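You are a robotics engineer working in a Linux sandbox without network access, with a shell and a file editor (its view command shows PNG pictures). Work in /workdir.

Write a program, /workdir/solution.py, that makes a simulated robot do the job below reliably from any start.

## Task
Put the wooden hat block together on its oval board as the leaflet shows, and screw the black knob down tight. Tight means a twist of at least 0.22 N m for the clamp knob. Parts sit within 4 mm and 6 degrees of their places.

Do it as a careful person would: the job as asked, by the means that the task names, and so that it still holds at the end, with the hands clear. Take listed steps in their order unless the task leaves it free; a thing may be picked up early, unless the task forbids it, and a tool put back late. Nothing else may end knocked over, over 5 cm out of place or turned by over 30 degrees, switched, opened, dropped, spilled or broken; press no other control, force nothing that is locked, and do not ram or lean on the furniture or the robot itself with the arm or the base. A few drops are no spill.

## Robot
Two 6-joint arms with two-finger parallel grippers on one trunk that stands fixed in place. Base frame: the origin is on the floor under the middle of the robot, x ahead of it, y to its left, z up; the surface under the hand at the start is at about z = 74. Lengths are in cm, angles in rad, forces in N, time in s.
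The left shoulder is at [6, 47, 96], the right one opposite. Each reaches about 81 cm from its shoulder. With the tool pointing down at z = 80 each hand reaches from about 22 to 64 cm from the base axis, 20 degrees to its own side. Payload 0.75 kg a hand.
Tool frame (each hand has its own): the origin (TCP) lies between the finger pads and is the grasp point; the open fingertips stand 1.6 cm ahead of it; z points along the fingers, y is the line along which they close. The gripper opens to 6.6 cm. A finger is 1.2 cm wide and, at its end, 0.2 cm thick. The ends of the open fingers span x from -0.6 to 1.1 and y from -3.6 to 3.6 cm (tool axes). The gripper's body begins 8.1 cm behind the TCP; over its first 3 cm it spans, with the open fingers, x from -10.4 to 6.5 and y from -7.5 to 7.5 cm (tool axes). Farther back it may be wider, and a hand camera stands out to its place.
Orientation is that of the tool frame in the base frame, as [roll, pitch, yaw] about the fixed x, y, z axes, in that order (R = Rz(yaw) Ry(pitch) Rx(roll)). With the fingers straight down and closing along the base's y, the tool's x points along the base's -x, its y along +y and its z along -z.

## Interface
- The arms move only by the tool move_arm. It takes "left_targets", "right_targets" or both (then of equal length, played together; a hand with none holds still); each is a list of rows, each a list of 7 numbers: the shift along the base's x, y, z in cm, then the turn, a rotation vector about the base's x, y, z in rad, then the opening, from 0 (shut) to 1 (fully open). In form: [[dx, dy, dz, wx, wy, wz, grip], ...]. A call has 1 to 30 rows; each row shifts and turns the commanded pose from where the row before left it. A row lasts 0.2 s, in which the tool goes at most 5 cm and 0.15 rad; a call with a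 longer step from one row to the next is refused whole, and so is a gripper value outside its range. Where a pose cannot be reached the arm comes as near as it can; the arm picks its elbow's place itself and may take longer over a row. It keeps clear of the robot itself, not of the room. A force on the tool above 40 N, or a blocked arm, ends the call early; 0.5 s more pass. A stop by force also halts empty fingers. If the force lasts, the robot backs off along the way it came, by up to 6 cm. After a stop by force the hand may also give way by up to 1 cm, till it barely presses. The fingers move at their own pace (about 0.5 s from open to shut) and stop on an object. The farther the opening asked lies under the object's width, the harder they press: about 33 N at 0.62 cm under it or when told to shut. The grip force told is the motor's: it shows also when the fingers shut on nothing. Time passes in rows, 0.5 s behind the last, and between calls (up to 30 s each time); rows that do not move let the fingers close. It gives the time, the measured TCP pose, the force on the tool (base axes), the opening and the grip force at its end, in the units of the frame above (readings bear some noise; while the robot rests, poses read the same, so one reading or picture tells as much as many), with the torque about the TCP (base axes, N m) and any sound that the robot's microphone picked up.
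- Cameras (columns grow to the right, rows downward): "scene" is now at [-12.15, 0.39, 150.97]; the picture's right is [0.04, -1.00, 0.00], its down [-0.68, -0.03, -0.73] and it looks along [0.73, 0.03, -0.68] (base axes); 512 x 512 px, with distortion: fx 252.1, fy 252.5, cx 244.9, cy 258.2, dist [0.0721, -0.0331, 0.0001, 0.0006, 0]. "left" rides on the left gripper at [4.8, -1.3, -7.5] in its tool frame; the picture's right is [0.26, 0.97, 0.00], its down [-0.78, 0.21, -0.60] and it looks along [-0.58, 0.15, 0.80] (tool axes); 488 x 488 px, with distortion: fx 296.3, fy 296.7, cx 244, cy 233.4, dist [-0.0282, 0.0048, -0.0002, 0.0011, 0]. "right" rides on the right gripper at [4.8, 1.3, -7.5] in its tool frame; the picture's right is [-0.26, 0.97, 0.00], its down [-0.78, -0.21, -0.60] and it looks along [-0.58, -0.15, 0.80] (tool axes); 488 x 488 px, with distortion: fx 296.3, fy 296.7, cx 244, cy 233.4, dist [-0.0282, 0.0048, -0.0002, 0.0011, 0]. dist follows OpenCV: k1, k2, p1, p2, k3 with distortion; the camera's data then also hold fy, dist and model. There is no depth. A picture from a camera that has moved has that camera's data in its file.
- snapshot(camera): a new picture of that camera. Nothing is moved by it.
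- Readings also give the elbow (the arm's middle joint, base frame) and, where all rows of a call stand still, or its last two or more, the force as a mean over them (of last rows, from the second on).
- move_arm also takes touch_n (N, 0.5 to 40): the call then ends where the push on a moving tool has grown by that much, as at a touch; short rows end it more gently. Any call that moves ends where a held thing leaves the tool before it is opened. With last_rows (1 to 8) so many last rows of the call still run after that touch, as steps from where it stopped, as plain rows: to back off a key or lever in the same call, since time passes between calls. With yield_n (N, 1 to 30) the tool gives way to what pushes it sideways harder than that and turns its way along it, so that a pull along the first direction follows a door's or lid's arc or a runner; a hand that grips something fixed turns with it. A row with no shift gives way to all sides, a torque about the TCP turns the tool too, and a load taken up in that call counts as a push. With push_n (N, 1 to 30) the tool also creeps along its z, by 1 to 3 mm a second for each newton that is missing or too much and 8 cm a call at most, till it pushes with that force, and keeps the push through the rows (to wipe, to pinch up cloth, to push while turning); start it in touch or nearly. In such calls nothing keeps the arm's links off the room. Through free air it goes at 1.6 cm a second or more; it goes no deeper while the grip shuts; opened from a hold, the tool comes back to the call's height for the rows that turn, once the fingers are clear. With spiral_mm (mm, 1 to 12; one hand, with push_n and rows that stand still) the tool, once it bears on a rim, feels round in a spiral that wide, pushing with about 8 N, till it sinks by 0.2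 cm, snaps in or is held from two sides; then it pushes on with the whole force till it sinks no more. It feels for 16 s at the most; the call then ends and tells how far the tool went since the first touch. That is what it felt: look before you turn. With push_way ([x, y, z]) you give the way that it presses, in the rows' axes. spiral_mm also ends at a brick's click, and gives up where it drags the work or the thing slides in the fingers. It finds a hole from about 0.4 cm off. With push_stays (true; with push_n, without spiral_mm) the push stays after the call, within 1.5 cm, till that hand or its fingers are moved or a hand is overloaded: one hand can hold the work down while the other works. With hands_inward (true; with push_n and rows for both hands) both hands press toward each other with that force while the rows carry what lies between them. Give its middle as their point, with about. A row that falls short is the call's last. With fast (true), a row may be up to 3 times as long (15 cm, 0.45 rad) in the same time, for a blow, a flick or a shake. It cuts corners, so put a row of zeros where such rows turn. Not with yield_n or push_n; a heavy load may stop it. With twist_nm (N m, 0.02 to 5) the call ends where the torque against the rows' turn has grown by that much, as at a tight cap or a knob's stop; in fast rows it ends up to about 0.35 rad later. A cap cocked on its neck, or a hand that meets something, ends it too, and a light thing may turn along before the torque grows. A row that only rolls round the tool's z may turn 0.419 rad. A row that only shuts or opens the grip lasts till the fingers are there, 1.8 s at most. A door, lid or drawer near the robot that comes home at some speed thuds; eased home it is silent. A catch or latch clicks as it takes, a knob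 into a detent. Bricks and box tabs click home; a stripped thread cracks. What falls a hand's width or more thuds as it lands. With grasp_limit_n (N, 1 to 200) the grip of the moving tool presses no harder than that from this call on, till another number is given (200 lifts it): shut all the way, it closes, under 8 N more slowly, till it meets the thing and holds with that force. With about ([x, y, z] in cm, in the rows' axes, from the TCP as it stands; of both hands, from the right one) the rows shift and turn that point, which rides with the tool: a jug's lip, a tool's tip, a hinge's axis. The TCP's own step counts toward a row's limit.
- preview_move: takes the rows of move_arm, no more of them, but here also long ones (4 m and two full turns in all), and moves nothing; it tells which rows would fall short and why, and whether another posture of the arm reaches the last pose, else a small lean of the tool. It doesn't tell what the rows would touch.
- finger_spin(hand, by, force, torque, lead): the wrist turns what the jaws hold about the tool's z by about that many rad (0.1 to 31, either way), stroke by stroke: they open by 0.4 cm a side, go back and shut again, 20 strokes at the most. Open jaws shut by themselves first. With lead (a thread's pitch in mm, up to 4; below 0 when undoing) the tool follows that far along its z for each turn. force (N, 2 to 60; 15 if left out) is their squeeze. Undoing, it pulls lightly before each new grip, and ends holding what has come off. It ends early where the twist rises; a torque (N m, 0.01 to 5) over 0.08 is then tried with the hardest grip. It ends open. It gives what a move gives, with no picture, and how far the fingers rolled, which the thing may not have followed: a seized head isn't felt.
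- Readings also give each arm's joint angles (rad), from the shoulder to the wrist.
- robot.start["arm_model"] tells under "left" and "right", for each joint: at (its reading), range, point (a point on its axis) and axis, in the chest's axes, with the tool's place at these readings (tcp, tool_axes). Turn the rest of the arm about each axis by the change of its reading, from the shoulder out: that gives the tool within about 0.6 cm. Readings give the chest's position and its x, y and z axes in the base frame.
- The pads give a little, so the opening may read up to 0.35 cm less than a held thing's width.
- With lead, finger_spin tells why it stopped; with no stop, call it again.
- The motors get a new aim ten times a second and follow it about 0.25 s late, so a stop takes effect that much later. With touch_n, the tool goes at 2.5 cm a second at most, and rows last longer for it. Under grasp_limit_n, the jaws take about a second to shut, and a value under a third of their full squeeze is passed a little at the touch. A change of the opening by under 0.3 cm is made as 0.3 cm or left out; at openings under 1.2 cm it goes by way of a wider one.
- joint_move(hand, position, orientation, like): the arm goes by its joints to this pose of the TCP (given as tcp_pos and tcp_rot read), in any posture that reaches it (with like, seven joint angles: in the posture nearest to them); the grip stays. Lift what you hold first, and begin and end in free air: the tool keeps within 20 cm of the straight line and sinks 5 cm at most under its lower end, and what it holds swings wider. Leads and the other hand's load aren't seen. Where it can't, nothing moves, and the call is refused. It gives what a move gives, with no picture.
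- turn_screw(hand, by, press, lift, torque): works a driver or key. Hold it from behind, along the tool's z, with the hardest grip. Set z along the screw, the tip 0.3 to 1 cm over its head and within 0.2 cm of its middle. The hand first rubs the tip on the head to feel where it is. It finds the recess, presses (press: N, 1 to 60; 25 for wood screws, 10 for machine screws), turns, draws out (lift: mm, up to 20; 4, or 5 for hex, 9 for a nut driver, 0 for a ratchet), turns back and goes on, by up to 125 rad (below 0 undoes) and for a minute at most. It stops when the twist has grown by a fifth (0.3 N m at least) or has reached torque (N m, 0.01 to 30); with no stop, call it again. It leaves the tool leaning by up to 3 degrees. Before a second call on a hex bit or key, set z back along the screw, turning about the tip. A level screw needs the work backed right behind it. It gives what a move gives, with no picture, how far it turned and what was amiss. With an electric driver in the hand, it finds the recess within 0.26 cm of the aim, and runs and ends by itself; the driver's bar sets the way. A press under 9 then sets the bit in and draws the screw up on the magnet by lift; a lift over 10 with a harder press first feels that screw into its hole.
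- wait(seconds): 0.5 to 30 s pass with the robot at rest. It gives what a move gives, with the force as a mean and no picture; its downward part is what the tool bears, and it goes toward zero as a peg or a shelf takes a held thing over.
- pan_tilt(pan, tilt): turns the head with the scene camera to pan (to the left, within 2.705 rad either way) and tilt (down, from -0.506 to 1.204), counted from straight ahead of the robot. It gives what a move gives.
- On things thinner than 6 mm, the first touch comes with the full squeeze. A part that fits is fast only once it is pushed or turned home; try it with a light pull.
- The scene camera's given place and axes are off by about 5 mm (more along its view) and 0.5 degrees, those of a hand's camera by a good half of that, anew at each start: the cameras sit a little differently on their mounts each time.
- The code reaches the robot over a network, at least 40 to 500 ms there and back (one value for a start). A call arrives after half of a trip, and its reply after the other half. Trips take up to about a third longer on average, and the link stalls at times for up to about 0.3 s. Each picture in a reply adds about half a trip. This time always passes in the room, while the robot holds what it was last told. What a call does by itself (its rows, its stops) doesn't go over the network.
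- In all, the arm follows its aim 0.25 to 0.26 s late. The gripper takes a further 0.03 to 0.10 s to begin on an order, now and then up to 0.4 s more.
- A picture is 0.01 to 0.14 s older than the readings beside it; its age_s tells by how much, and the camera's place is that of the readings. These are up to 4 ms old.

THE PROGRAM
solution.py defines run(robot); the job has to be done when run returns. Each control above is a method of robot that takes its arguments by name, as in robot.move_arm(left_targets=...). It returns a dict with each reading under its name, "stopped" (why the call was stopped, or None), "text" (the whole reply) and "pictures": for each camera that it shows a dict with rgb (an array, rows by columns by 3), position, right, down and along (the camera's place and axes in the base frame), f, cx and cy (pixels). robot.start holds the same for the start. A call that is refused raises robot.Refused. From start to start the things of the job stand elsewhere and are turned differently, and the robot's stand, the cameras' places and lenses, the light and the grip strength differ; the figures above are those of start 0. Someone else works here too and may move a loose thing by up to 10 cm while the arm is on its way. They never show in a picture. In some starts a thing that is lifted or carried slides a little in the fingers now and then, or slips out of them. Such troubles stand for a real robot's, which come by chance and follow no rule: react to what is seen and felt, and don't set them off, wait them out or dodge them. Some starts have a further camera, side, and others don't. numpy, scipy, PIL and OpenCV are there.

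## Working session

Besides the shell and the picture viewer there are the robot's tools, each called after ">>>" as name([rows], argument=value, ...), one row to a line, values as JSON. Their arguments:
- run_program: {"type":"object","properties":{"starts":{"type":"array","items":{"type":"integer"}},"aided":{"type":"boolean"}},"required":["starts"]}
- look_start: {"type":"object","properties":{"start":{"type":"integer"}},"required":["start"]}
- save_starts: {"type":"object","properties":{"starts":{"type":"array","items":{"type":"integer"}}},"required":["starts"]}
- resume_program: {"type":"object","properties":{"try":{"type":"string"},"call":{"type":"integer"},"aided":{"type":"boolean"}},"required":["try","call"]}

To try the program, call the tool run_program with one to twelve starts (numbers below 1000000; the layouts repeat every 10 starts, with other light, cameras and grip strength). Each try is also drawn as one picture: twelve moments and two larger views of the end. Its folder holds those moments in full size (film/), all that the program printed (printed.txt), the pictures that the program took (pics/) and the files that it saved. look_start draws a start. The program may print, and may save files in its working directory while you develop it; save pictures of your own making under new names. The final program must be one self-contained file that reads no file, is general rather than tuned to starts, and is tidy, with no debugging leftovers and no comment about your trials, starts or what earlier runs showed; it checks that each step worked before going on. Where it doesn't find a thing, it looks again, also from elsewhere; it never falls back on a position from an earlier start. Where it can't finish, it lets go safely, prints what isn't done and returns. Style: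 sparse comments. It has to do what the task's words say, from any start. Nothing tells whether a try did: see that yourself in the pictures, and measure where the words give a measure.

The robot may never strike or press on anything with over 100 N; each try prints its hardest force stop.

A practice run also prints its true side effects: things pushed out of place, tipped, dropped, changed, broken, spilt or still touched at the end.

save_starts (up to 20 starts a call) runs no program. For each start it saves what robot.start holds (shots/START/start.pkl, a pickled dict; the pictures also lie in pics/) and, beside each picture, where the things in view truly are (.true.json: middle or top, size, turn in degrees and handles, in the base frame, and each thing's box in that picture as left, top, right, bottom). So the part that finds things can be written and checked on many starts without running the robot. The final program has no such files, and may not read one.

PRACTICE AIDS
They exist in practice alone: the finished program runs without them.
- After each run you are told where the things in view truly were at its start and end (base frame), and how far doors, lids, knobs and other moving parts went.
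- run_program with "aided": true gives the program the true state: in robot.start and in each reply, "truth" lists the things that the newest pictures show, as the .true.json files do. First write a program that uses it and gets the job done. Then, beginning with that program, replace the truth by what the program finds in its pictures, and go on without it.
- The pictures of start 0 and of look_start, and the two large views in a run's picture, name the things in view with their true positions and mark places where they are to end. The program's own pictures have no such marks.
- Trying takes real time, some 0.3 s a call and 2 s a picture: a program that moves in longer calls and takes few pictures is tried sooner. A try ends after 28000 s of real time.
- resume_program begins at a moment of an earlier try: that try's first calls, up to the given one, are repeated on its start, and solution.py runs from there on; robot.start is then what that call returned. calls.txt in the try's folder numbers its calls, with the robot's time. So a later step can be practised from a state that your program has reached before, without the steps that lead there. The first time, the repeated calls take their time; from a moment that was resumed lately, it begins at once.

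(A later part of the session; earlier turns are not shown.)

```bash
cd /workdir/dev; cat src/1_base.py
```

```text
"""Puts the wooden hat block together on its oval board and screws the clamp knob tight.

Lengths are in cm, angles in rad, and poses are 4 x 4 matrices in the base frame.
"""
import collections
import contextlib
import copy
import itertools

import cv2
import numpy as np
from scipy.spatial import ConvexHull
from scipy.spatial.transform import Rotation

TABLE = 74.0
UP = np.array([0.0, 0.0, 1.0])
HANDS = ("left", "right")


class Trouble(Exception):
    """A step did not work; the job looks again and takes it up afresh."""


# ---------------------------------------------------------------- geometry

def rot(w):
    return cv2.Rodrigues(np.asarray(w, float))[0]


def about(axis, angle):
    """Rotations about the base's x (0), y (1) or z (2), for one angle or many."""
    angle = np.asarray(angle, float)
    R = np.zeros(angle.shape + (3, 3))
    i, j = (axis + 1) % 3, (axis + 2) % 3
    R[..., axis, axis] = 1
    R[..., i, i] = R[..., j, j] = np.cos(angle)
    R[..., j, i], R[..., i, j] = np.sin(angle), -np.sin(angle)
    return R


def frame(R=np.eye(3), p=(0, 0, 0)):
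    R, p = np.asarray(R, float), np.asarray(p, float)
    T = np.zeros(np.broadcast_shapes(R.shape[:-2], p.shape[:-1]) + (4, 4))
    T[..., :3, :3], T[..., :3, 3], T[..., 3, 3] = R, p, 1
    return T


def shifted(T, d):
    return frame(T[..., :3, :3], T[..., :3, 3] + d)


def inv(T):
    return frame(T[:3, :3].T, -T[:3, :3].T @ T[:3, 3])


def apply(T, P):
    if T.ndim == 2:
        return np.asarray(P) @ T[:3, :3].T + T[:3, 3]
    return P @ T[:, :3, :3].swapaxes(1, 2) + T[:, None, :3, 3]


def nudge(T, d):
    return frame(rot(d[3:]) @ T[..., :3, :3], T[..., :3, 3] + d[:3])


def gap(A, B):
    return np.r_[A[:3, 3] - B[:3, 3], Rotation.from_matrix(A[:3, :3] @ B[:3, :3].T).as_rotvec()]


def norm(v):
    return np.linalg.norm(v, axis=-1)


def unit(v):
    return v / (norm(v)[..., None] + 1e-12)


def ramp(v, zero, one):
    return np.clip((v - zero) / (one - zero), 0, 1)


def level(xy, z):
    return np.c_[np.asarray(xy, float), np.full(len(xy), z)]


def oval(a, b, t):
    return np.c_[a * np.cos(t), b * np.sin(t)]


def circle(r, at=(0, 0), n=16):
    return oval(r, r, np.arange(n) * 2 * np.pi / n) + at


def rectangle(x, y):
    return np.array([(x, y), (-x, y), (-x, -y), (x, -y)])


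def grid(lo, hi, step):
    axes = [np.linspace(a, b, int(np.ceil((b - a) / step)) + 1) for a, b in zip(lo, hi)]
    return np.stack(np.meshgrid(*axes), -1).reshape(-1, len(lo))


def disc(at, radius, step):
    xy = grid((-radius, -radius), (radius, radius), step)
    return xy[norm(xy) <= radius] + at[:2]


# ---------------------------------------------------------------- the things of the job

PLAIN, HOLE, STEEL = range(3)


class Shape:
    """Edges to match against pictures, and convex solids that hide and obstruct."""

    def __init__(self):
        self.edges, self.solids, self.outlines = [], [], {}

    def add_edges(self, A, B, n1, n2, tag):
        crease = (np.sum(n1 * n2, 1) < 0.85) | (tag == HOLE)
        self.edges.append(np.c_[A, B, n1, n2, crease, np.full(len(A), tag)])

    def solid(self, V):
        hull = ConvexHull(V)
        planes = hull.equations[np.unique(hull.equations.round(4), axis=0, return_index=True)[1]]
        mid = (V.min(0) + V.max(0)) / 2
        self.solids.append((planes, V[hull.vertices], mid, norm(V - mid).max()))
        return hull

    def convex(self, *rings, tag=PLAIN):
        V = np.vstack(rings)
        hull = self.solid(V)
        face, corner = np.nonzero(hull.neighbors > np.arange(len(hull.neighbors))[:, None])
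        A, B = (V[hull.simplices[face, (corner + k) % 3]] for k in (1, 2))
        n1, n2 = hull.equations[face, :3], hull.equations[hull.neighbors[face, corner], :3]
        keep = np.sum(n1 * n2, 1) < 1 - 1e-7
        self.add_edges(A[keep], B[keep], n1[keep], n2[keep], tag)
        return self

    def prism(self, xy, height):
        after = np.roll(xy, -1, 0)
        side = unit(np.cross(level(after - xy, 0), UP))
        up = np.tile(UP, (len(xy), 1))
        self.add_edges(level(xy, 0), level(after, 0), side, -up, PLAIN)
        self.add_edges(level(xy, height), level(after, height), side, up, PLAIN)
        self.add_edges(level(xy, 0), level(xy, height), side, np.roll(side, 1, 0), PLAIN)
        return self

    def hole(self, at, radius, z):
        A, up = level(circle(radius, at, 24), z), np.tile(UP, (24, 1))
        self.add_edges(A, np.roll(A, -1, 0), up, up, HOLE)
        return self

    def done(self):
        E = np.vstack(self.edges)
        cuts = np.ceil(norm(E[:, 3:6] - E[:, :3]) + 1e-6).astype(int)
        step = (np.arange(cuts.sum()) - np.repeat(np.cumsum(cuts) - cuts, cuts))[:, None]
        E = np.repeat(E, cuts, 0)
        piece = (E[:, 3:6] - E[:, :3]) / np.repeat(cuts, cuts)[:, None]
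        self.A, self.B = E[:, :3] + piece * step, E[:, :3] + piece * (step + 1)
        self.n1, self.n2, self.crease, self.tag = E[:, 6:9], E[:, 9:12], E[:, 12] > 0, E[:, 13].astype(int)
        cells = np.floor(self.A / 0.9)
        self.skin = self.A[np.unique(cells, axis=0, return_index=True)[1]]
        self.height = self.A[:, 2].max()
        self.core = UP * self.A[self.tag == PLAIN, 2].max() / 2
        return self


FEET, BOARD_TOP, PIN_TOP, ROD_TOP = 0.2, 1.6, 3.2, 13.3
LONG_PIN, SHORT_PIN = (5.93, 8.721), (10.684, 4.024)
BRIMS = {"long": dict(outer=(14.07, 12.645), inner=(9.411, 7.962), spans=(0.88, 0.875), middle=-np.pi / 2,
                      origin=(0, -8.8), holes=((5.92, -0.043), (-5.92, -0.043))),
         "short": dict(outer=(14.052, 12.539), inner=(9.31, 7.861), spans=(0.677, 0.673), middle=0.0,
                       origin=(10.65, 0), holes=((0.031, 4.024), (0.031, -4.024)))}


def board_shape():
    xy = oval(15.2, 13.7, np.arange(96) * np.pi / 48)
    shape = Shape().prism(xy, BOARD_TOP)
    shape.solid(np.r_[level(xy[::2], 0), level(xy[::2], BOARD_TOP)])
    for at in np.r_[rectangle(*LONG_PIN), rectangle(*SHORT_PIN)]:
        shape.convex(level(circle(0.375, at), BOARD_TOP), level(circle(0.375, at), PIN_TOP - 0.22),
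                     level(circle(0.26, at), PIN_TOP), tag=STEEL)
    return shape.convex(level(circle(0.385), BOARD_TOP), level(circle(0.375), ROD_TOP - 0.08),
                        level(circle(0.29), ROD_TOP), tag=STEEL)


def brim_shape(outer, inner, spans, middle, origin, holes):
    out, within = (oval(*axes, middle + np.linspace(-s, s, 33)) - origin for axes, s in zip((outer, inner), spans))
    shape = Shape().prism(np.r_[out, within[::-1]], 2.2)
    for i in range(0, 32, 4):
        xy = np.r_[out[i:i + 5:2], within[i:i + 5:4]]
        shape.solid(np.r_[level(xy, 0), level(xy, 2.2)])
    for at in holes:
        shape.hole(at, 0.453, 2.2)
    return shape


def side_shape():
    rings = []
    for z, inset in [(0, 0)] + [(6.594 + 2.606 * np.sin(u), 2.345 * (1 - np.cos(u)))
                                for u in np.linspace(0, np.pi / 2, 8)]:
        a, b = np.array([9.143, 7.589]) - inset - 0.0142 * z
        t = np.arcsin(2.366 / b)
        rings.append(level(oval(a, b, np.linspace(t - np.pi, -t, 25)) + (0, 5.05), z))
    return Shape().convex(*rings)


def end_shape():
    rings = [level([(-2.684, 2.396), (-2.684, -2.396)], z) for z in (0, 8.4)]
    for z, inset in [(0, 0)] + [(6.488 + 2.712 * np.sin(u), 2.096 * (1 - np.cos(u)))
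                                for u in np.linspace(0, 0.7825, 4)]:
        a, b = np.array([9.21, 7.691]) - inset - 0.0243 * z
        t = np.arcsin(2.396 / b)
        rings.append(level(oval(a, b, np.linspace(-t, t, 7)) - (6.5, 0), z))
    return Shape().convex(*rings)


def centre_shape():
    return Shape().convex(level(rectangle(3.39, 2.0), 0), level(rectangle(3.79, 2.4), 1.4),
                          level(rectangle(3.8, 2.4), 8.4)).hole((0, 0), 0.477, 8.4)


def bar_shape():
    xy = oval(1, 1, (np.arange(40) + 0.5) * np.pi / 20)
    xy = np.sign(xy) * np.sqrt(np.abs(xy))
    rings = [level(xy * (6.63 - inset, 2.358 - inset), z) for z, inset in ((0, 0.05), (1.33, 0), (1.81, 0.13))]
    return Shape().convex(*rings, level(xy * (3.0, 1.06), 2.0)).hole((0, 0), 0.478, 2.0)


def knob_shape():
    shape = Shape().convex(level(circle(1.81, n=24), 0.76), level(circle(1.81, n=24), 1.87),
                           level(circle(1.69, n=24), 2.0)).hole((0, 0), 0.426, 2.0)
    return shape.convex(level(circle(0.8), 0), level(circle(0.8), 0.76), tag=STEEL)


def leaflet_shape():
    return Shape().convex(level(rectangle(21, 9.65), 0), level(rectangle(21, 0.1) + (0, 4.5), 26.5))


def hat_shape():
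    shape = Shape().convex(level(circle(14), 0), level(circle(14), 2))
    return shape.convex(level(circle(9.5), 2), level(circle(8.5), 9), level(circle(6), 11.5))


def finger_ring(sign, z, x0, x1, thickness):
    return [(x, sign * y, z) for x in (x0, x1) for y in ((1.6 - z) * 0.097, thickness)]


FINGER = ((1.6, -0.12, 0.88, 0.16), (-3.5, -1.94, 1.9, 2.38), (-4.6, -2.4, 3.0, 2.8), (-5.8, -2.7, 3.2, 3.0),
          (-8.1, -2.2, 2.4, 3.0))
PINCH = np.array([0.38, 0.0, 1.5])


def finger_shape(sign):
    shape = Shape().convex(*(finger_ring(sign, *ring) for ring in FINGER[:2]))
    shape.solid(np.vstack([finger_ring(sign, *ring) for ring in FINGER[1:]]))
    return shape


SHAPES = {kind: shape.done() for kind, shape in dict(
    board=board_shape(), long=brim_shape(**BRIMS["long"]), short=brim_shape(**BRIMS["short"]), side=side_shape(),
    end=end_shape(), centre=centre_shape(), bar=bar_shape(), knob=knob_shape(), leaflet=leaflet_shape(),
    hat=hat_shape(), finger=finger_shape(1), thumb=finger_shape(-1)).items()}

# The leaflet's order, with each kind's place on the board; a pair's second place is half a turn on.
SEATS = dict(long=(0, -8.678, BOARD_TOP), short=(10.653, 0, BOARD_TOP), side=(0, -5.15, BOARD_TOP),
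             end=(6.53, 0, BOARD_TOP), centre=(0, 0, BOARD_TOP), bar=(0, 0, 10.0), knob=(0, 0, 12.0))
PAIRS = ("long", "short", "side", "end")
HEAVY = ("side", "end", "centre")
PARTS = [f"{kind} {i}" for kind in SEATS for i in range(1, 3 if kind in PAIRS else 2)]
TITLES = dict(long="long brim piece", short="short brim piece", side="crown side piece", end="crown end piece",
              centre="centre block", bar="crease bar", knob="clamp knob")


def kind_of(name):
    return name.split()[0]


def title(name):
    return TITLES[kind_of(name)]


def seats_of(kind):
    count = 12 if kind == "knob" else 2
    return frame(about(2, np.arange(count) * 2 * np.pi / count)) @ frame(p=SEATS[kind])


# ---------------------------------------------------------------- the arm's kinematics

SHOULDERS = {"left": np.array([6.0, 47.0, 96.0]), "right": np.array([6.0, -47.0, 96.0])}
DECK = np.array([21.5, 0.0, 81.5])  # the front edge of the robot's deck, with the room that it keeps from it
UPPER_ARM, FOREARM, WRIST = np.array([5.955, 0.0, 30.0]), 30.0, 19.975
CRANK = np.arctan2(UPPER_ARM[0], UPPER_ARM[2])
DOWN, OPEN = about(1, np.pi), 6.6
PARKED = {hand: frame(about(2, 0.2 * side) @ DOWN, (27, 56 * side, 108)) for hand, side in zip(HANDS, (1, -1))}


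def forward(hand, q):
    """The tool's pose at these joint angles, and its motion per joint."""
    point, R, axes, points = SHOULDERS[hand], np.eye(3), [], []
    links = (UP * 0, UPPER_ARM, UP * FOREARM, UP * 0, UP * 0, UP * WRIST)
    for angle, axis, link in zip(q, (2, 1, 1, 2, 1, 2), links):
        axes.append(R[:, axis])
        points.append(point)
        R = R @ about(axis, angle)
        point = point + R @ link
    return frame(R, point), np.c_[np.cross(axes, point - np.array(points)), axes].T


def backward(hand, T):
    """Joint angles for one tool pose or many; out of reach the elbow comes out straight."""
    w = T[..., :3, 3] - T[..., :3, 2] * WRIST - SHOULDERS[hand]
    upper = norm(UPPER_ARM)
    bend = np.arccos(np.clip((np.sum(w * w, -1) - upper ** 2 - FOREARM ** 2) / (2 * upper * FOREARM), -1, 1))
    pan = np.arctan2(w[..., 1], w[..., 0])
    pitch = np.arctan2(norm(w[..., :2]), w[..., 2]) - np.arctan2(FOREARM * np.sin(bend), upper + FOREARM * np.cos(bend))
    M = (about(2, pan) @ about(1, pitch + bend)).swapaxes(-1, -2) @ T[..., :3, :3]
    return np.stack([pan, pitch - CRANK, bend + CRANK, np.arctan2(M[..., 1, 2], M[..., 0, 2]),
                     np.arccos(np.clip(M[..., 2, 2], -1, 1)), np.arctan2(M[..., 2, 1], -M[..., 2, 0])], -1)


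def strain(q, spare=1.0):
    """How awkward a posture is; infinite near a joint's end, a straight elbow or a straight wrist."""
    _, pitch, elbow, twist, wrist, roll = np.moveaxis(q, -1, 0)
    bend = elbow - CRANK
    fit = ((bend > 0.16 + 0.18 * spare) & (bend < 2.65) & (pitch < 1.2 - 0.04 * spare) & (pitch > -1.3)
           & (np.abs(twist) < 2.2 - 0.4 * spare) & (wrist > 0.2 + 0.15 * spare) & (wrist < 2.17 - 0.1 * spare)
           & (np.abs(roll) < 3.03 - 0.15 * spare))
    cost = ramp(bend, 0.7, 0.3) ** 2 + ramp(wrist, 0.7, 0.3) ** 2 + 0.3 * ramp(np.abs(roll), 2.3, 2.9)
    return np.where(fit, cost + 0.2 * twist ** 2, np.inf)
```

```bash
cd /workdir/dev; cat src/3_motion.py
```

```text
# ---------------------------------------------------------------- room to move

class Terrain:
    """Height map of what stands on the table, grown sideways by every margin up to 7 cm."""

    CELL, CORNER, SIZE = 0.25, np.array([-5.0, -100.0]), np.array([460, 800])

    def __init__(self, things):
        top = np.full(self.SIZE, TABLE, np.float32)
        for shape, T in things:
            for planes, V, _, _ in shape.solids:
                cells = self.cells(apply(T, V))
                (i0, j0), (i1, j1) = cells.min(0), cells.max(0) + 1
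                xy = np.stack(np.mgrid[i0:i1, j0:j1], -1) * self.CELL + self.CORNER
                n = planes[:, :3] @ T[:3, :3].T
                room = n @ T[:3, 3] - planes[:, 3] - xy @ n[:, :2].T
                z = (room[..., n[:, 2] > 0.2] / n[n[:, 2] > 0.2, 2]).min(-1)
                steep = (n[:, 2] > 1e-3) & (n[:, 2] <= 0.2)
                z = np.minimum(z, ((room[..., steep] + 0.05) / n[steep, 2]).min(-1, initial=np.inf))
                within = np.all(room - z[..., None] * n[:, 2] > -0.08, -1)
                top[i0:i1, j0:j1] = np.maximum(top[i0:i1, j0:j1], np.where(within, z, TABLE))
        top[:self.cells(DECK)[0]] = DECK[2]
        for shoulder in SHOULDERS.values():
            cv2.circle(top, tuple(map(int, self.cells(shoulder)[::-1])), int(8 / self.CELL), 98.0, -1)
        grown = [top]
        for k in range(28):
            grown.append(cv2.dilate(grown[-1], cv2.getStructuringElement((cv2.MORPH_RECT, cv2.MORPH_CROSS)[k % 2], (3, 3))))
        self.grown = np.array(grown)

    def cells(self, P):
        return np.clip(np.round((P[..., :2] - self.CORNER) / self.CELL).astype(int), 0, self.SIZE - 1)

    def height(self, P, margin=0.0):
        cells = self.cells(P)
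        k = np.minimum(np.round(np.divide(margin, self.CELL)).astype(int), len(self.grown) - 1)
        return self.grown[k, cells[..., 0], cells[..., 1]]

    def sunk(self, P):
        """The share of a thing's lower points that lie within something else."""
        P = P[P[:, 2] < P[:, 2].min() + 1]
        return np.mean(self.height(P) > P[:, 2] + 0.6)

    def shortfall(self, P, margins, wider=0.0):
        """By how much each set of points has to rise to keep its margins."""
        return (self.height(P, margins + wider) + margins - P[..., 2]).max(-1)

    def bear(self, shape, R, xy):
        """The poses that a shape tips into when it is laid down so turned, with its core over these spots."""
        P, R = np.float32(shape.skin[::len(shape.skin) // 60 + 1] - shape.core), np.float32(R)
        for step in (*np.geomspace(0.25, 0.03, 9), 0):
            W = P @ R.swapaxes(1, 2)
            depth = self.height(0.93 * W[..., :2] + xy[:, None]) - W[..., 2]
            load = np.exp((depth - depth.max(1, keepdims=True)) / 0.25)
            lever = np.einsum("nm,nmk->nk", load / load.sum(1, keepdims=True), W)
            torque = np.cross(lever, UP)
            R = np.float32(Rotation.from_rotvec(step * torque / norm(torque).clip(2)[:, None]).as_matrix()) @ R
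        return frame(R, np.c_[xy, depth.max(1)] - R @ shape.core)


def hand_points(opening):
    """Points of the fingers and the hand in the tool frame, each with the margin that it has to keep."""
    rings, points = np.array(FINGER)[::-1], []
    for z in np.r_[1.6:-4:-0.7, -4.6:-8.2:-1.1]:
        x0, x1, thickness = (np.interp(z, rings[:, 0], rings[:, k]) for k in (1, 2, 3))
        inner = (1.6 - z) * 0.097
        xy = grid((x0, inner), (x1, thickness), 0.9)
        xy = xy[np.isin(xy[:, 0], (x0, x1)) | np.isin(xy[:, 1], (inner, thickness))] + (0, opening / 2)
        points += [level(level(xy * (1, s), z), 0.15 + 0.06 * (1.6 - z)) for s in (1, -1)]
    for lo, hi in (((-2.7, -7.5, -11), (3.2, 7.5, -8.1)), ((-10.4, -2.5, -14), (-4, 2.5, -8.1)),
                   ((3.5, -3, -11), (6.5, 3, -7.2))):
        points.append(level(grid(lo, hi, 2.2), 1.25))
    points.append(level([(0, 0, -14), (0, 0, -17), (0, 0, -20), (0, 0, -22)], 4.5))
    points = np.vstack(points)
    return points[:, :3], points[:, 3]


def headroom(terrain, hand, T, opening, wider=0.0):
    """By how much the hand and forearm at these poses have to rise to be clear."""
    points, margins = hand_points(opening)
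    pan, pitch, elbow = backward(hand, T)[:, :3].T
    forearm = (about(2, pan) @ about(1, pitch + elbow))[:, None, :, 2]
    wrist = apply(T, -UP[None] * WRIST)
    P = np.concatenate([apply(T, points), wrist - forearm * np.array([5, 10, 15, 20])[:, None]], 1)
    return terrain.shortfall(P, np.r_[margins, [4.0] * 4], wider)


def sweeps(start, goal):
    """Ways from one tool pose to another that keep a load level: either way round, straight or bowed."""
    change, line = goal[:3, :3] @ start[:3, :3].T, goal[:3, 3] - start[:3, 3]
    yaw = np.arctan2(change[1, 0] - change[0, 1], change[0, 0] + change[1, 1])
    tilt = Rotation.from_matrix(about(2, -yaw) @ change).as_rotvec()
    for turn in (yaw, yaw - np.copysign(2 * np.pi, yaw)):
        for bow in (0, 7, -7, 14, -14, 24, -24):
            t = np.linspace(0, 1, int(max(norm(line) + 2 * abs(bow), 15 * (abs(turn) + norm(tilt))) / 1.5) + 3)[:, None]
            R = about(2, turn * t[:, 0]) @ Rotation.from_rotvec(t * tilt).as_matrix() @ start[:3, :3]
            yield frame(R, start[:3, 3] + t * line + bow * np.sin(np.pi * t) * unit(np.cross(line, UP)))


def strides(T):
    """The length of each step along poses, with turns counted at 22 cm a rad."""
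    turn = Rotation.from_matrix(T[1:, :3, :3] @ T[:-1, :3, :3].swapaxes(1, 2)).magnitude()
    return np.maximum(norm(np.diff(T[:, :3, 3], axis=0)), 22 * turn) + 1e-6


class Arm:
    """Drives one arm. Its aim is in joint readings; the command leads the aim by friction and a learnt lag."""

    FRICTION = np.array([0.003, 0.013, 0.004, 0.003, 0.004, 0.003])
    SAG = np.array([0, -0.015, -0.012, 0, 0.004, 0])
    BACK_OFF = np.array([0.022, 0.07, 0.042, 0.04, 0.049, 0.042])
    APPROACH = np.array([0.5, 1, 1, 0.78, 0.58, 0.42, 0.3, 0.21, 0.14, 0.08, 0.035, 0, 0])[:, None]

    def __init__(self, job, hand):
        self.job, self.hand, self.load, self.span, self.in_step, self.halted = job, hand, None, 0, False, False
        self.opening, self.lag, self.sense = OPEN, self.SAG, np.zeros(6)
        self.command = frame(DOWN, np.add(job.robot.start[hand + "_tcp_pos"], 0.3 * UP))
        self.aim = backward(hand, self.command)

    @property
    def q(self):
        return self.job.belief.joints[self.hand]

    @property
    def width(self):
        return self.job.reply[self.hand + "_grip_width"]

    @property
    def holds(self):
        return self.width > self.span - 1.0

    def pose(self, q=None):
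        return self.job.belief.posed(self.hand, self.q if q is None else q).pose(self.hand)

    def solve(self, T):
        return self.job.belief.solve(self.hand, T)

    def learn(self, share):
        self.lag = np.clip(self.lag + share * (self.aim - self.q), -0.06, 0.06)

    def play(self, path, halting=False, **options):
        """Runs through joint readings, a row each. Gives the reason if the robot stopped early."""
        calls, effort = [[]], 0
        for q in path:
            # Hoisting a load far out reads as a large force, unless it is done in short calls.
            hoisting = self.load and q[1] > 0.7 and q[1] - self.aim[1] < -0.004 and kind_of(self.load) in HEAVY
            self.sense = np.clip(self.sense + (q - self.aim) / 0.003, -1, 1)
            goal = forward(self.hand, q + self.lag + self.FRICTION * self.sense)[0]
            step = gap(goal, self.command)
            n = int(np.ceil(max(norm(step[:3]) / (0.8 if self.halted else 4.8), norm(step[3:]) / 0.145, 1)))
            for _ in range(n):
                effort += 1 if halting or hoisting else 0
                if len(calls[-1]) == 30 or effort > 2:
                    calls, effort = calls + [[]], min(effort, 1)
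                calls[-1].append([*map(float, step / n), float(np.clip(self.opening / OPEN, 0, 1))])
            self.command, self.aim, self.halted = goal, q, False
        for rows in calls:
            reply = self.job.call("move_arm", **{self.hand + "_targets": rows}, **options)
            stop = reply["stopped"] or ("a row fell short" if "short by" in reply["text"] else None)
            if stop:
                self.resync()
            if self.load and not self.holds:
                raise Trouble(f"the {title(self.load)} left the fingers")
            if stop:
                return stop

    def resync(self):
        """After a stop the robot's command is its measured pose."""
        self.aim, self.sense, self.command = self.q, np.zeros(6), forward(self.hand, self.q)[0]
        self.in_step, self.halted = False, True

    def restate(self):
        """Sets the robot's command exactly to the one reckoned here."""
        with contextlib.suppress(self.job.robot.Refused):
            self.job.call("joint_move", hand=self.hand, position=self.command[:3, 3].tolist(),
                          orientation=Rotation.from_matrix(self.command[:3, :3]).as_euler("xyz").tolist(),
                          like=self.job.reply[self.hand + "_joint angles"])
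        self.in_step = True

    def paced(self, T, speed):
        """Joint readings along poses at so many cm a row, easing in and out, and slower at full stretch."""
        q = self.solve(T)
        along = np.r_[0, np.cumsum(strides(T) * (1 + speed * ramp(q[1:, 2] - CRANK, 0.6, 0.4)))]
        rows = int(np.ceil(along[-1] / speed)) + 1
        weights = np.minimum(np.minimum(np.arange(rows) + 1, rows - np.arange(rows)), 2)
        at = np.cumsum(weights) / weights.sum() * along[-1]
        return list(np.stack([np.interp(at, along, joint) for joint in q.T], 1))

    def line(self, start, goal):
        step = gap(goal, start)
        return np.array([nudge(start, step * t) for t in np.linspace(0, 1, 12)])

    def glide(self, goals, speed=1.0, **options):
        """Goes straight to a pose, or through several."""
        poses, path = [self.pose(self.aim), *np.reshape(goals, (-1, 4, 4))], []
        if not np.isfinite(strain(self.solve(np.array(poses[1:])), 0)).all():
            raise Trouble(f"the {self.hand} arm does not reach")
        for start, goal in zip(poses, poses[1:]):
            path += self.paced(self.line(start, goal), speed) + [self.solve(goal)]
        return self.play(path, **options)

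    def wrist(self, T):
        return T[..., :3, 3] - T[..., :3, 2] * WRIST - SHOULDERS[self.hand] - self.job.belief.offsets[self.hand][6:9]

    def drawn_in(self, T, reach=57.8):
        """Poses shifted toward the shoulder till the wrist is within this reach."""
        wrist = self.wrist(T)
        excess = (norm(wrist[..., :2]) - np.sqrt(np.maximum(reach ** 2 - wrist[..., 2] ** 2, 1))).clip(0)
        return shifted(T, -unit(wrist * (1, 1, 0)) * excess[..., None])

    def rise(self, height, speed=1.5):
        """Goes up by this much, and makes up for the weight of a load."""
        self.aim = self.q
        goal = self.drawn_in(shifted(self.pose(), height * UP), max(59.3, norm(self.wrist(self.pose()))))
        for _ in range(4):
            if not self.glide(goal, speed):
                if goal[2, 3] - self.pose()[2, 3] < 0.7:
                    break
                self.learn(0.8)

    def need(self, terrain, poses):
        """By how much each pose on a way has to rise for the hand and its load to pass."""
        need = headroom(terrain, self.hand, poses, max(self.width, self.opening), 1.25) + 1.3
        if self.load:
            skin = apply(poses @ self.job.belief.local[self.load], SHAPES[kind_of(self.load)].skin)
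            need = np.maximum(need, terrain.shortfall(skin, np.zeros(skin.shape[1]), 1.75) + 2.0)
        return need

    def way_to(self, goal):
        """The lowest clear way to a pose, apart from its first and last climb; a load climbs only where it must."""
        job, start, best = self.job, self.pose(self.aim), (np.inf, None)
        terrain = job.terrain(self.load)
        by_joints = np.array([self.pose(q) for q in np.linspace(self.aim, self.solve(goal), 40)])
        for poses in [*sweeps(start, goal), by_joints]:
            if self.load:
                poses[:, 2, 3] = min(start[2, 3], goal[2, 3])
            poses = self.drawn_in(poses)
            along = np.r_[0, np.cumsum(strides(poses))]
            for _ in range(3):
                lift = (self.need(terrain, poses) - 1.2 * (np.abs(along[:, None] - along) - 2).clip(0)).max(1).clip(0)
                lifted = shifted(poses, lift[:, None] * UP)
                poses = self.drawn_in(lifted)
                if np.abs(poses - lifted).max() < 0.3:
                    break
            q = self.solve(poses)
            if np.isfinite(strain(q, 0)[1:]).all() and np.abs(np.diff(q, axis=0)).max() < 0.45:
                cost = strides(np.array([start, *poses, goal])).sum()
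                if self.load:
                    carried = poses @ job.belief.local[self.load]
                    risk = (0.15 * (carried[:, 2, 3] - TABLE) + 20 * (1 - carried[:, 2, 2])
                            + 3 * ~job.on_table(carried[:, :2, 3], 3))
                    cost += risk[1:] @ strides(poses)
                if cost < best[0]:
                    best = cost, poses
        if best[1] is None:
            raise Trouble(f"the {self.hand} arm has no clear way")
        return best[1]

    def travel(self, goal):
        for pace in (1, 0.7, 0.5, 0.4):
            start, poses, path = self.pose(self.aim), self.way_to(goal), []
            if norm(poses[0, :3, 3] - start[:3, 3]) > 0.2:
                path += self.paced(self.line(start, poses[0]), 2.0 * pace)
            path += self.paced(poses, (3.6 if not self.load else 1.8 if kind_of(self.load) in HEAVY else 2.6) * pace)
            if norm(poses[-1, :3, 3] - goal[:3, 3]) > 0.2:
                path += [path[-1]] + self.paced(self.line(poses[-1], goal), 1.8 * pace)
            if not self.play(path + [self.solve(goal)], halting=pace < 1):
                return
        raise Trouble(f"the {self.hand} arm is held up on its way")

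    def settle(self, goal, tolerance, tries=3):
        """Comes to a pose from just above, so that every joint's friction acts as in the descent to follow."""
        q = self.solve(goal)
        if not np.isfinite(strain(q, 0)):
            raise Trouble(f"the {self.hand} arm does not reach")
        way = np.where(self.solve(shifted(goal, -UP)) - q > -0.002, 1, -1)
        way[1] = 1
        for _ in range(tries):
            if self.play(q - way * self.BACK_OFF * self.APPROACH):
                continue
            miss = gap(goal, self.pose())
            if norm(miss[:2]) + 6 * abs(miss[5]) < tolerance and abs(miss[2]) < 0.3 and norm(miss[3:5]) < 0.02:
                break
            self.learn(0.8)

    def grip(self, opening, **options):
        self.opening = opening
        self.play([self.aim] * 3, **options)


# ---------------------------------------------------------------- ways to hold the parts

def pinches(kind):
    """Where a part can be pinched: point, closing direction, width and cost, in its own frame."""
    across = (0, 1, 0)
    if kind in BRIMS:
        brim = BRIMS[kind]
        a, b = np.mean([brim["outer"], brim["inner"]], 0)
        return [((*(oval(a, b, brim["middle"] + t)[0] - brim["origin"]), 1.05),
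                 unit(level(oval(b, a, brim["middle"] + t), 0)[0]), 4.7, 9 * t * t)
                for t in np.linspace(-0.5, 0.5, 11) * brim["spans"][0] / 0.88]
    if kind == "side":
        return [((x, 0.12 + 0.02 * x * x, 6.1), across, 5.15 - 0.045 * x * x, 0.3 * x * x) for x in (-2, -1, 0, 1, 2)]
    if kind == "end":
        return [((-0.3, 0, 7.3), across, 4.8, 1.0)] + [((-0.05, y, z), (1, 0, 0), 5.25, 0.4 * y * y + 1.5 * (z - 6.3))
                                                       for y in (0, -1.2, 1.2) for z in (6.3, 7.1)]
    if kind == "centre":
        return [((x, 0, 7.2), across, 4.8, 0.3 * x * x) for x in (-1.5, 0, 1.5)]
    if kind == "bar":
        return [((x, 0, 1.2), across, 4.7, 0.3 * x * x) for x in (-1.5, 0, 1.5)]
    return [((0, 0, 1.05), (np.cos(t), np.sin(t), 0), 3.6, 0) for t in np.arange(6) * np.pi / 6]


def fetching_pinches(kind):
    """Pinches good only for fetching a part: askew at the end of the arm's reach, or round its middle where it lies."""
    if kind not in ("end", "centre"):
        return []
    far, lying = range(35, 66, 5), range(50, 131, 10)
    return [((x, y, z) + along * np.cross(UP, axis), about(2, skew) @ axis, width / np.cos(skew), 4 + 30 * skew ** 2, leans)
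            for (x, y, top), axis, width, _ in pinches(kind)[:2 if kind == "end" else 3]
            for along, z, leans in ((-1.2, top, far), (1.2, top, far), (0, 4.2, lying))
            for skew in (-0.33, -0.17, 0, 0.17, 0.33)]


def grasps_of(kind):
    """Tool poses in a part's frame, leaning about the closing direction; widths; costs; which may seat it."""
    poses, widths, costs, square = [], [], [], []
    plain = [(*pinch, range(0, 66, 5)) for pinch in pinches(kind)]
    for n, (point, axis, width, cost, leans) in enumerate(plain + fetching_pinches(kind)):
        for y in np.multiply.outer((1, -1), axis):
            R = np.c_[np.cross(UP, y), y, -UP] @ about(1, np.radians(np.union1d(np.negative(leans), leans)))
            unseen = np.sum((SHAPES[kind].core - point)[:2] * R[:, :2, 0], 1).clip(0)
            poses += list(frame(R, point - R @ PINCH))
            widths += [width] * len(R)
            costs += list(cost + 0.2 * unseen)
            square += [n < len(plain)] * len(R)
    return np.array(poses), np.array(widths), np.array(costs), np.array(square)


GRASPS = {kind: grasps_of(kind) for kind in SEATS}

# How far above its place a part comes free, and from how high it may be let go.
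ENTRY = dict(long=1.6, short=2.2, side=2.2, end=9.2, centre=11.7, bar=3.3, knob=1.65)
LET_GO = dict(long=0, short=0, side=0, end=2.8, centre=2.8, bar=0.5, knob=0)


def rate(belief, terrain, hand, T, openings, lift, let_go=0.0):
    """The cost of each tool pose and of the way up from it; the hand may stay higher by let_go to be clear."""
    cost = np.where((T[:, 2, 2] < -0.3) & (np.abs(T[:, 2, 1]) < 0.65), strain(belief.solve(hand, T)), np.inf)
    cost = np.maximum(cost, strain(belief.solve(hand, shifted(T, lift * UP)), 0.7))
    openings, above = np.broadcast_to(np.round(np.minimum(openings, OPEN), 1), len(T)), np.zeros(len(T))
    for opening in np.unique(openings[np.isfinite(cost)]):
        k = np.isfinite(cost) & (openings == opening)
        need = np.array([headroom(terrain, hand, T[k], opening, wider) for wider in (0, 0.25, 0.75)])
        above[k] = need[0].clip(0)
        cost[k] += np.where(need[0] > let_go, np.inf, np.array([1.5, 0.7]) @ (need[1:] > above[k] + 0.1))
    lean = np.arccos(np.clip(-T[:, 2, 2], -1, 1))
    return cost + 2 * lean ** 2 + 3 * T[:, 2, 1] ** 2 + 0.8 * (-T[:, 2, 0]).clip(0) + 0.6 * above ** 2
```

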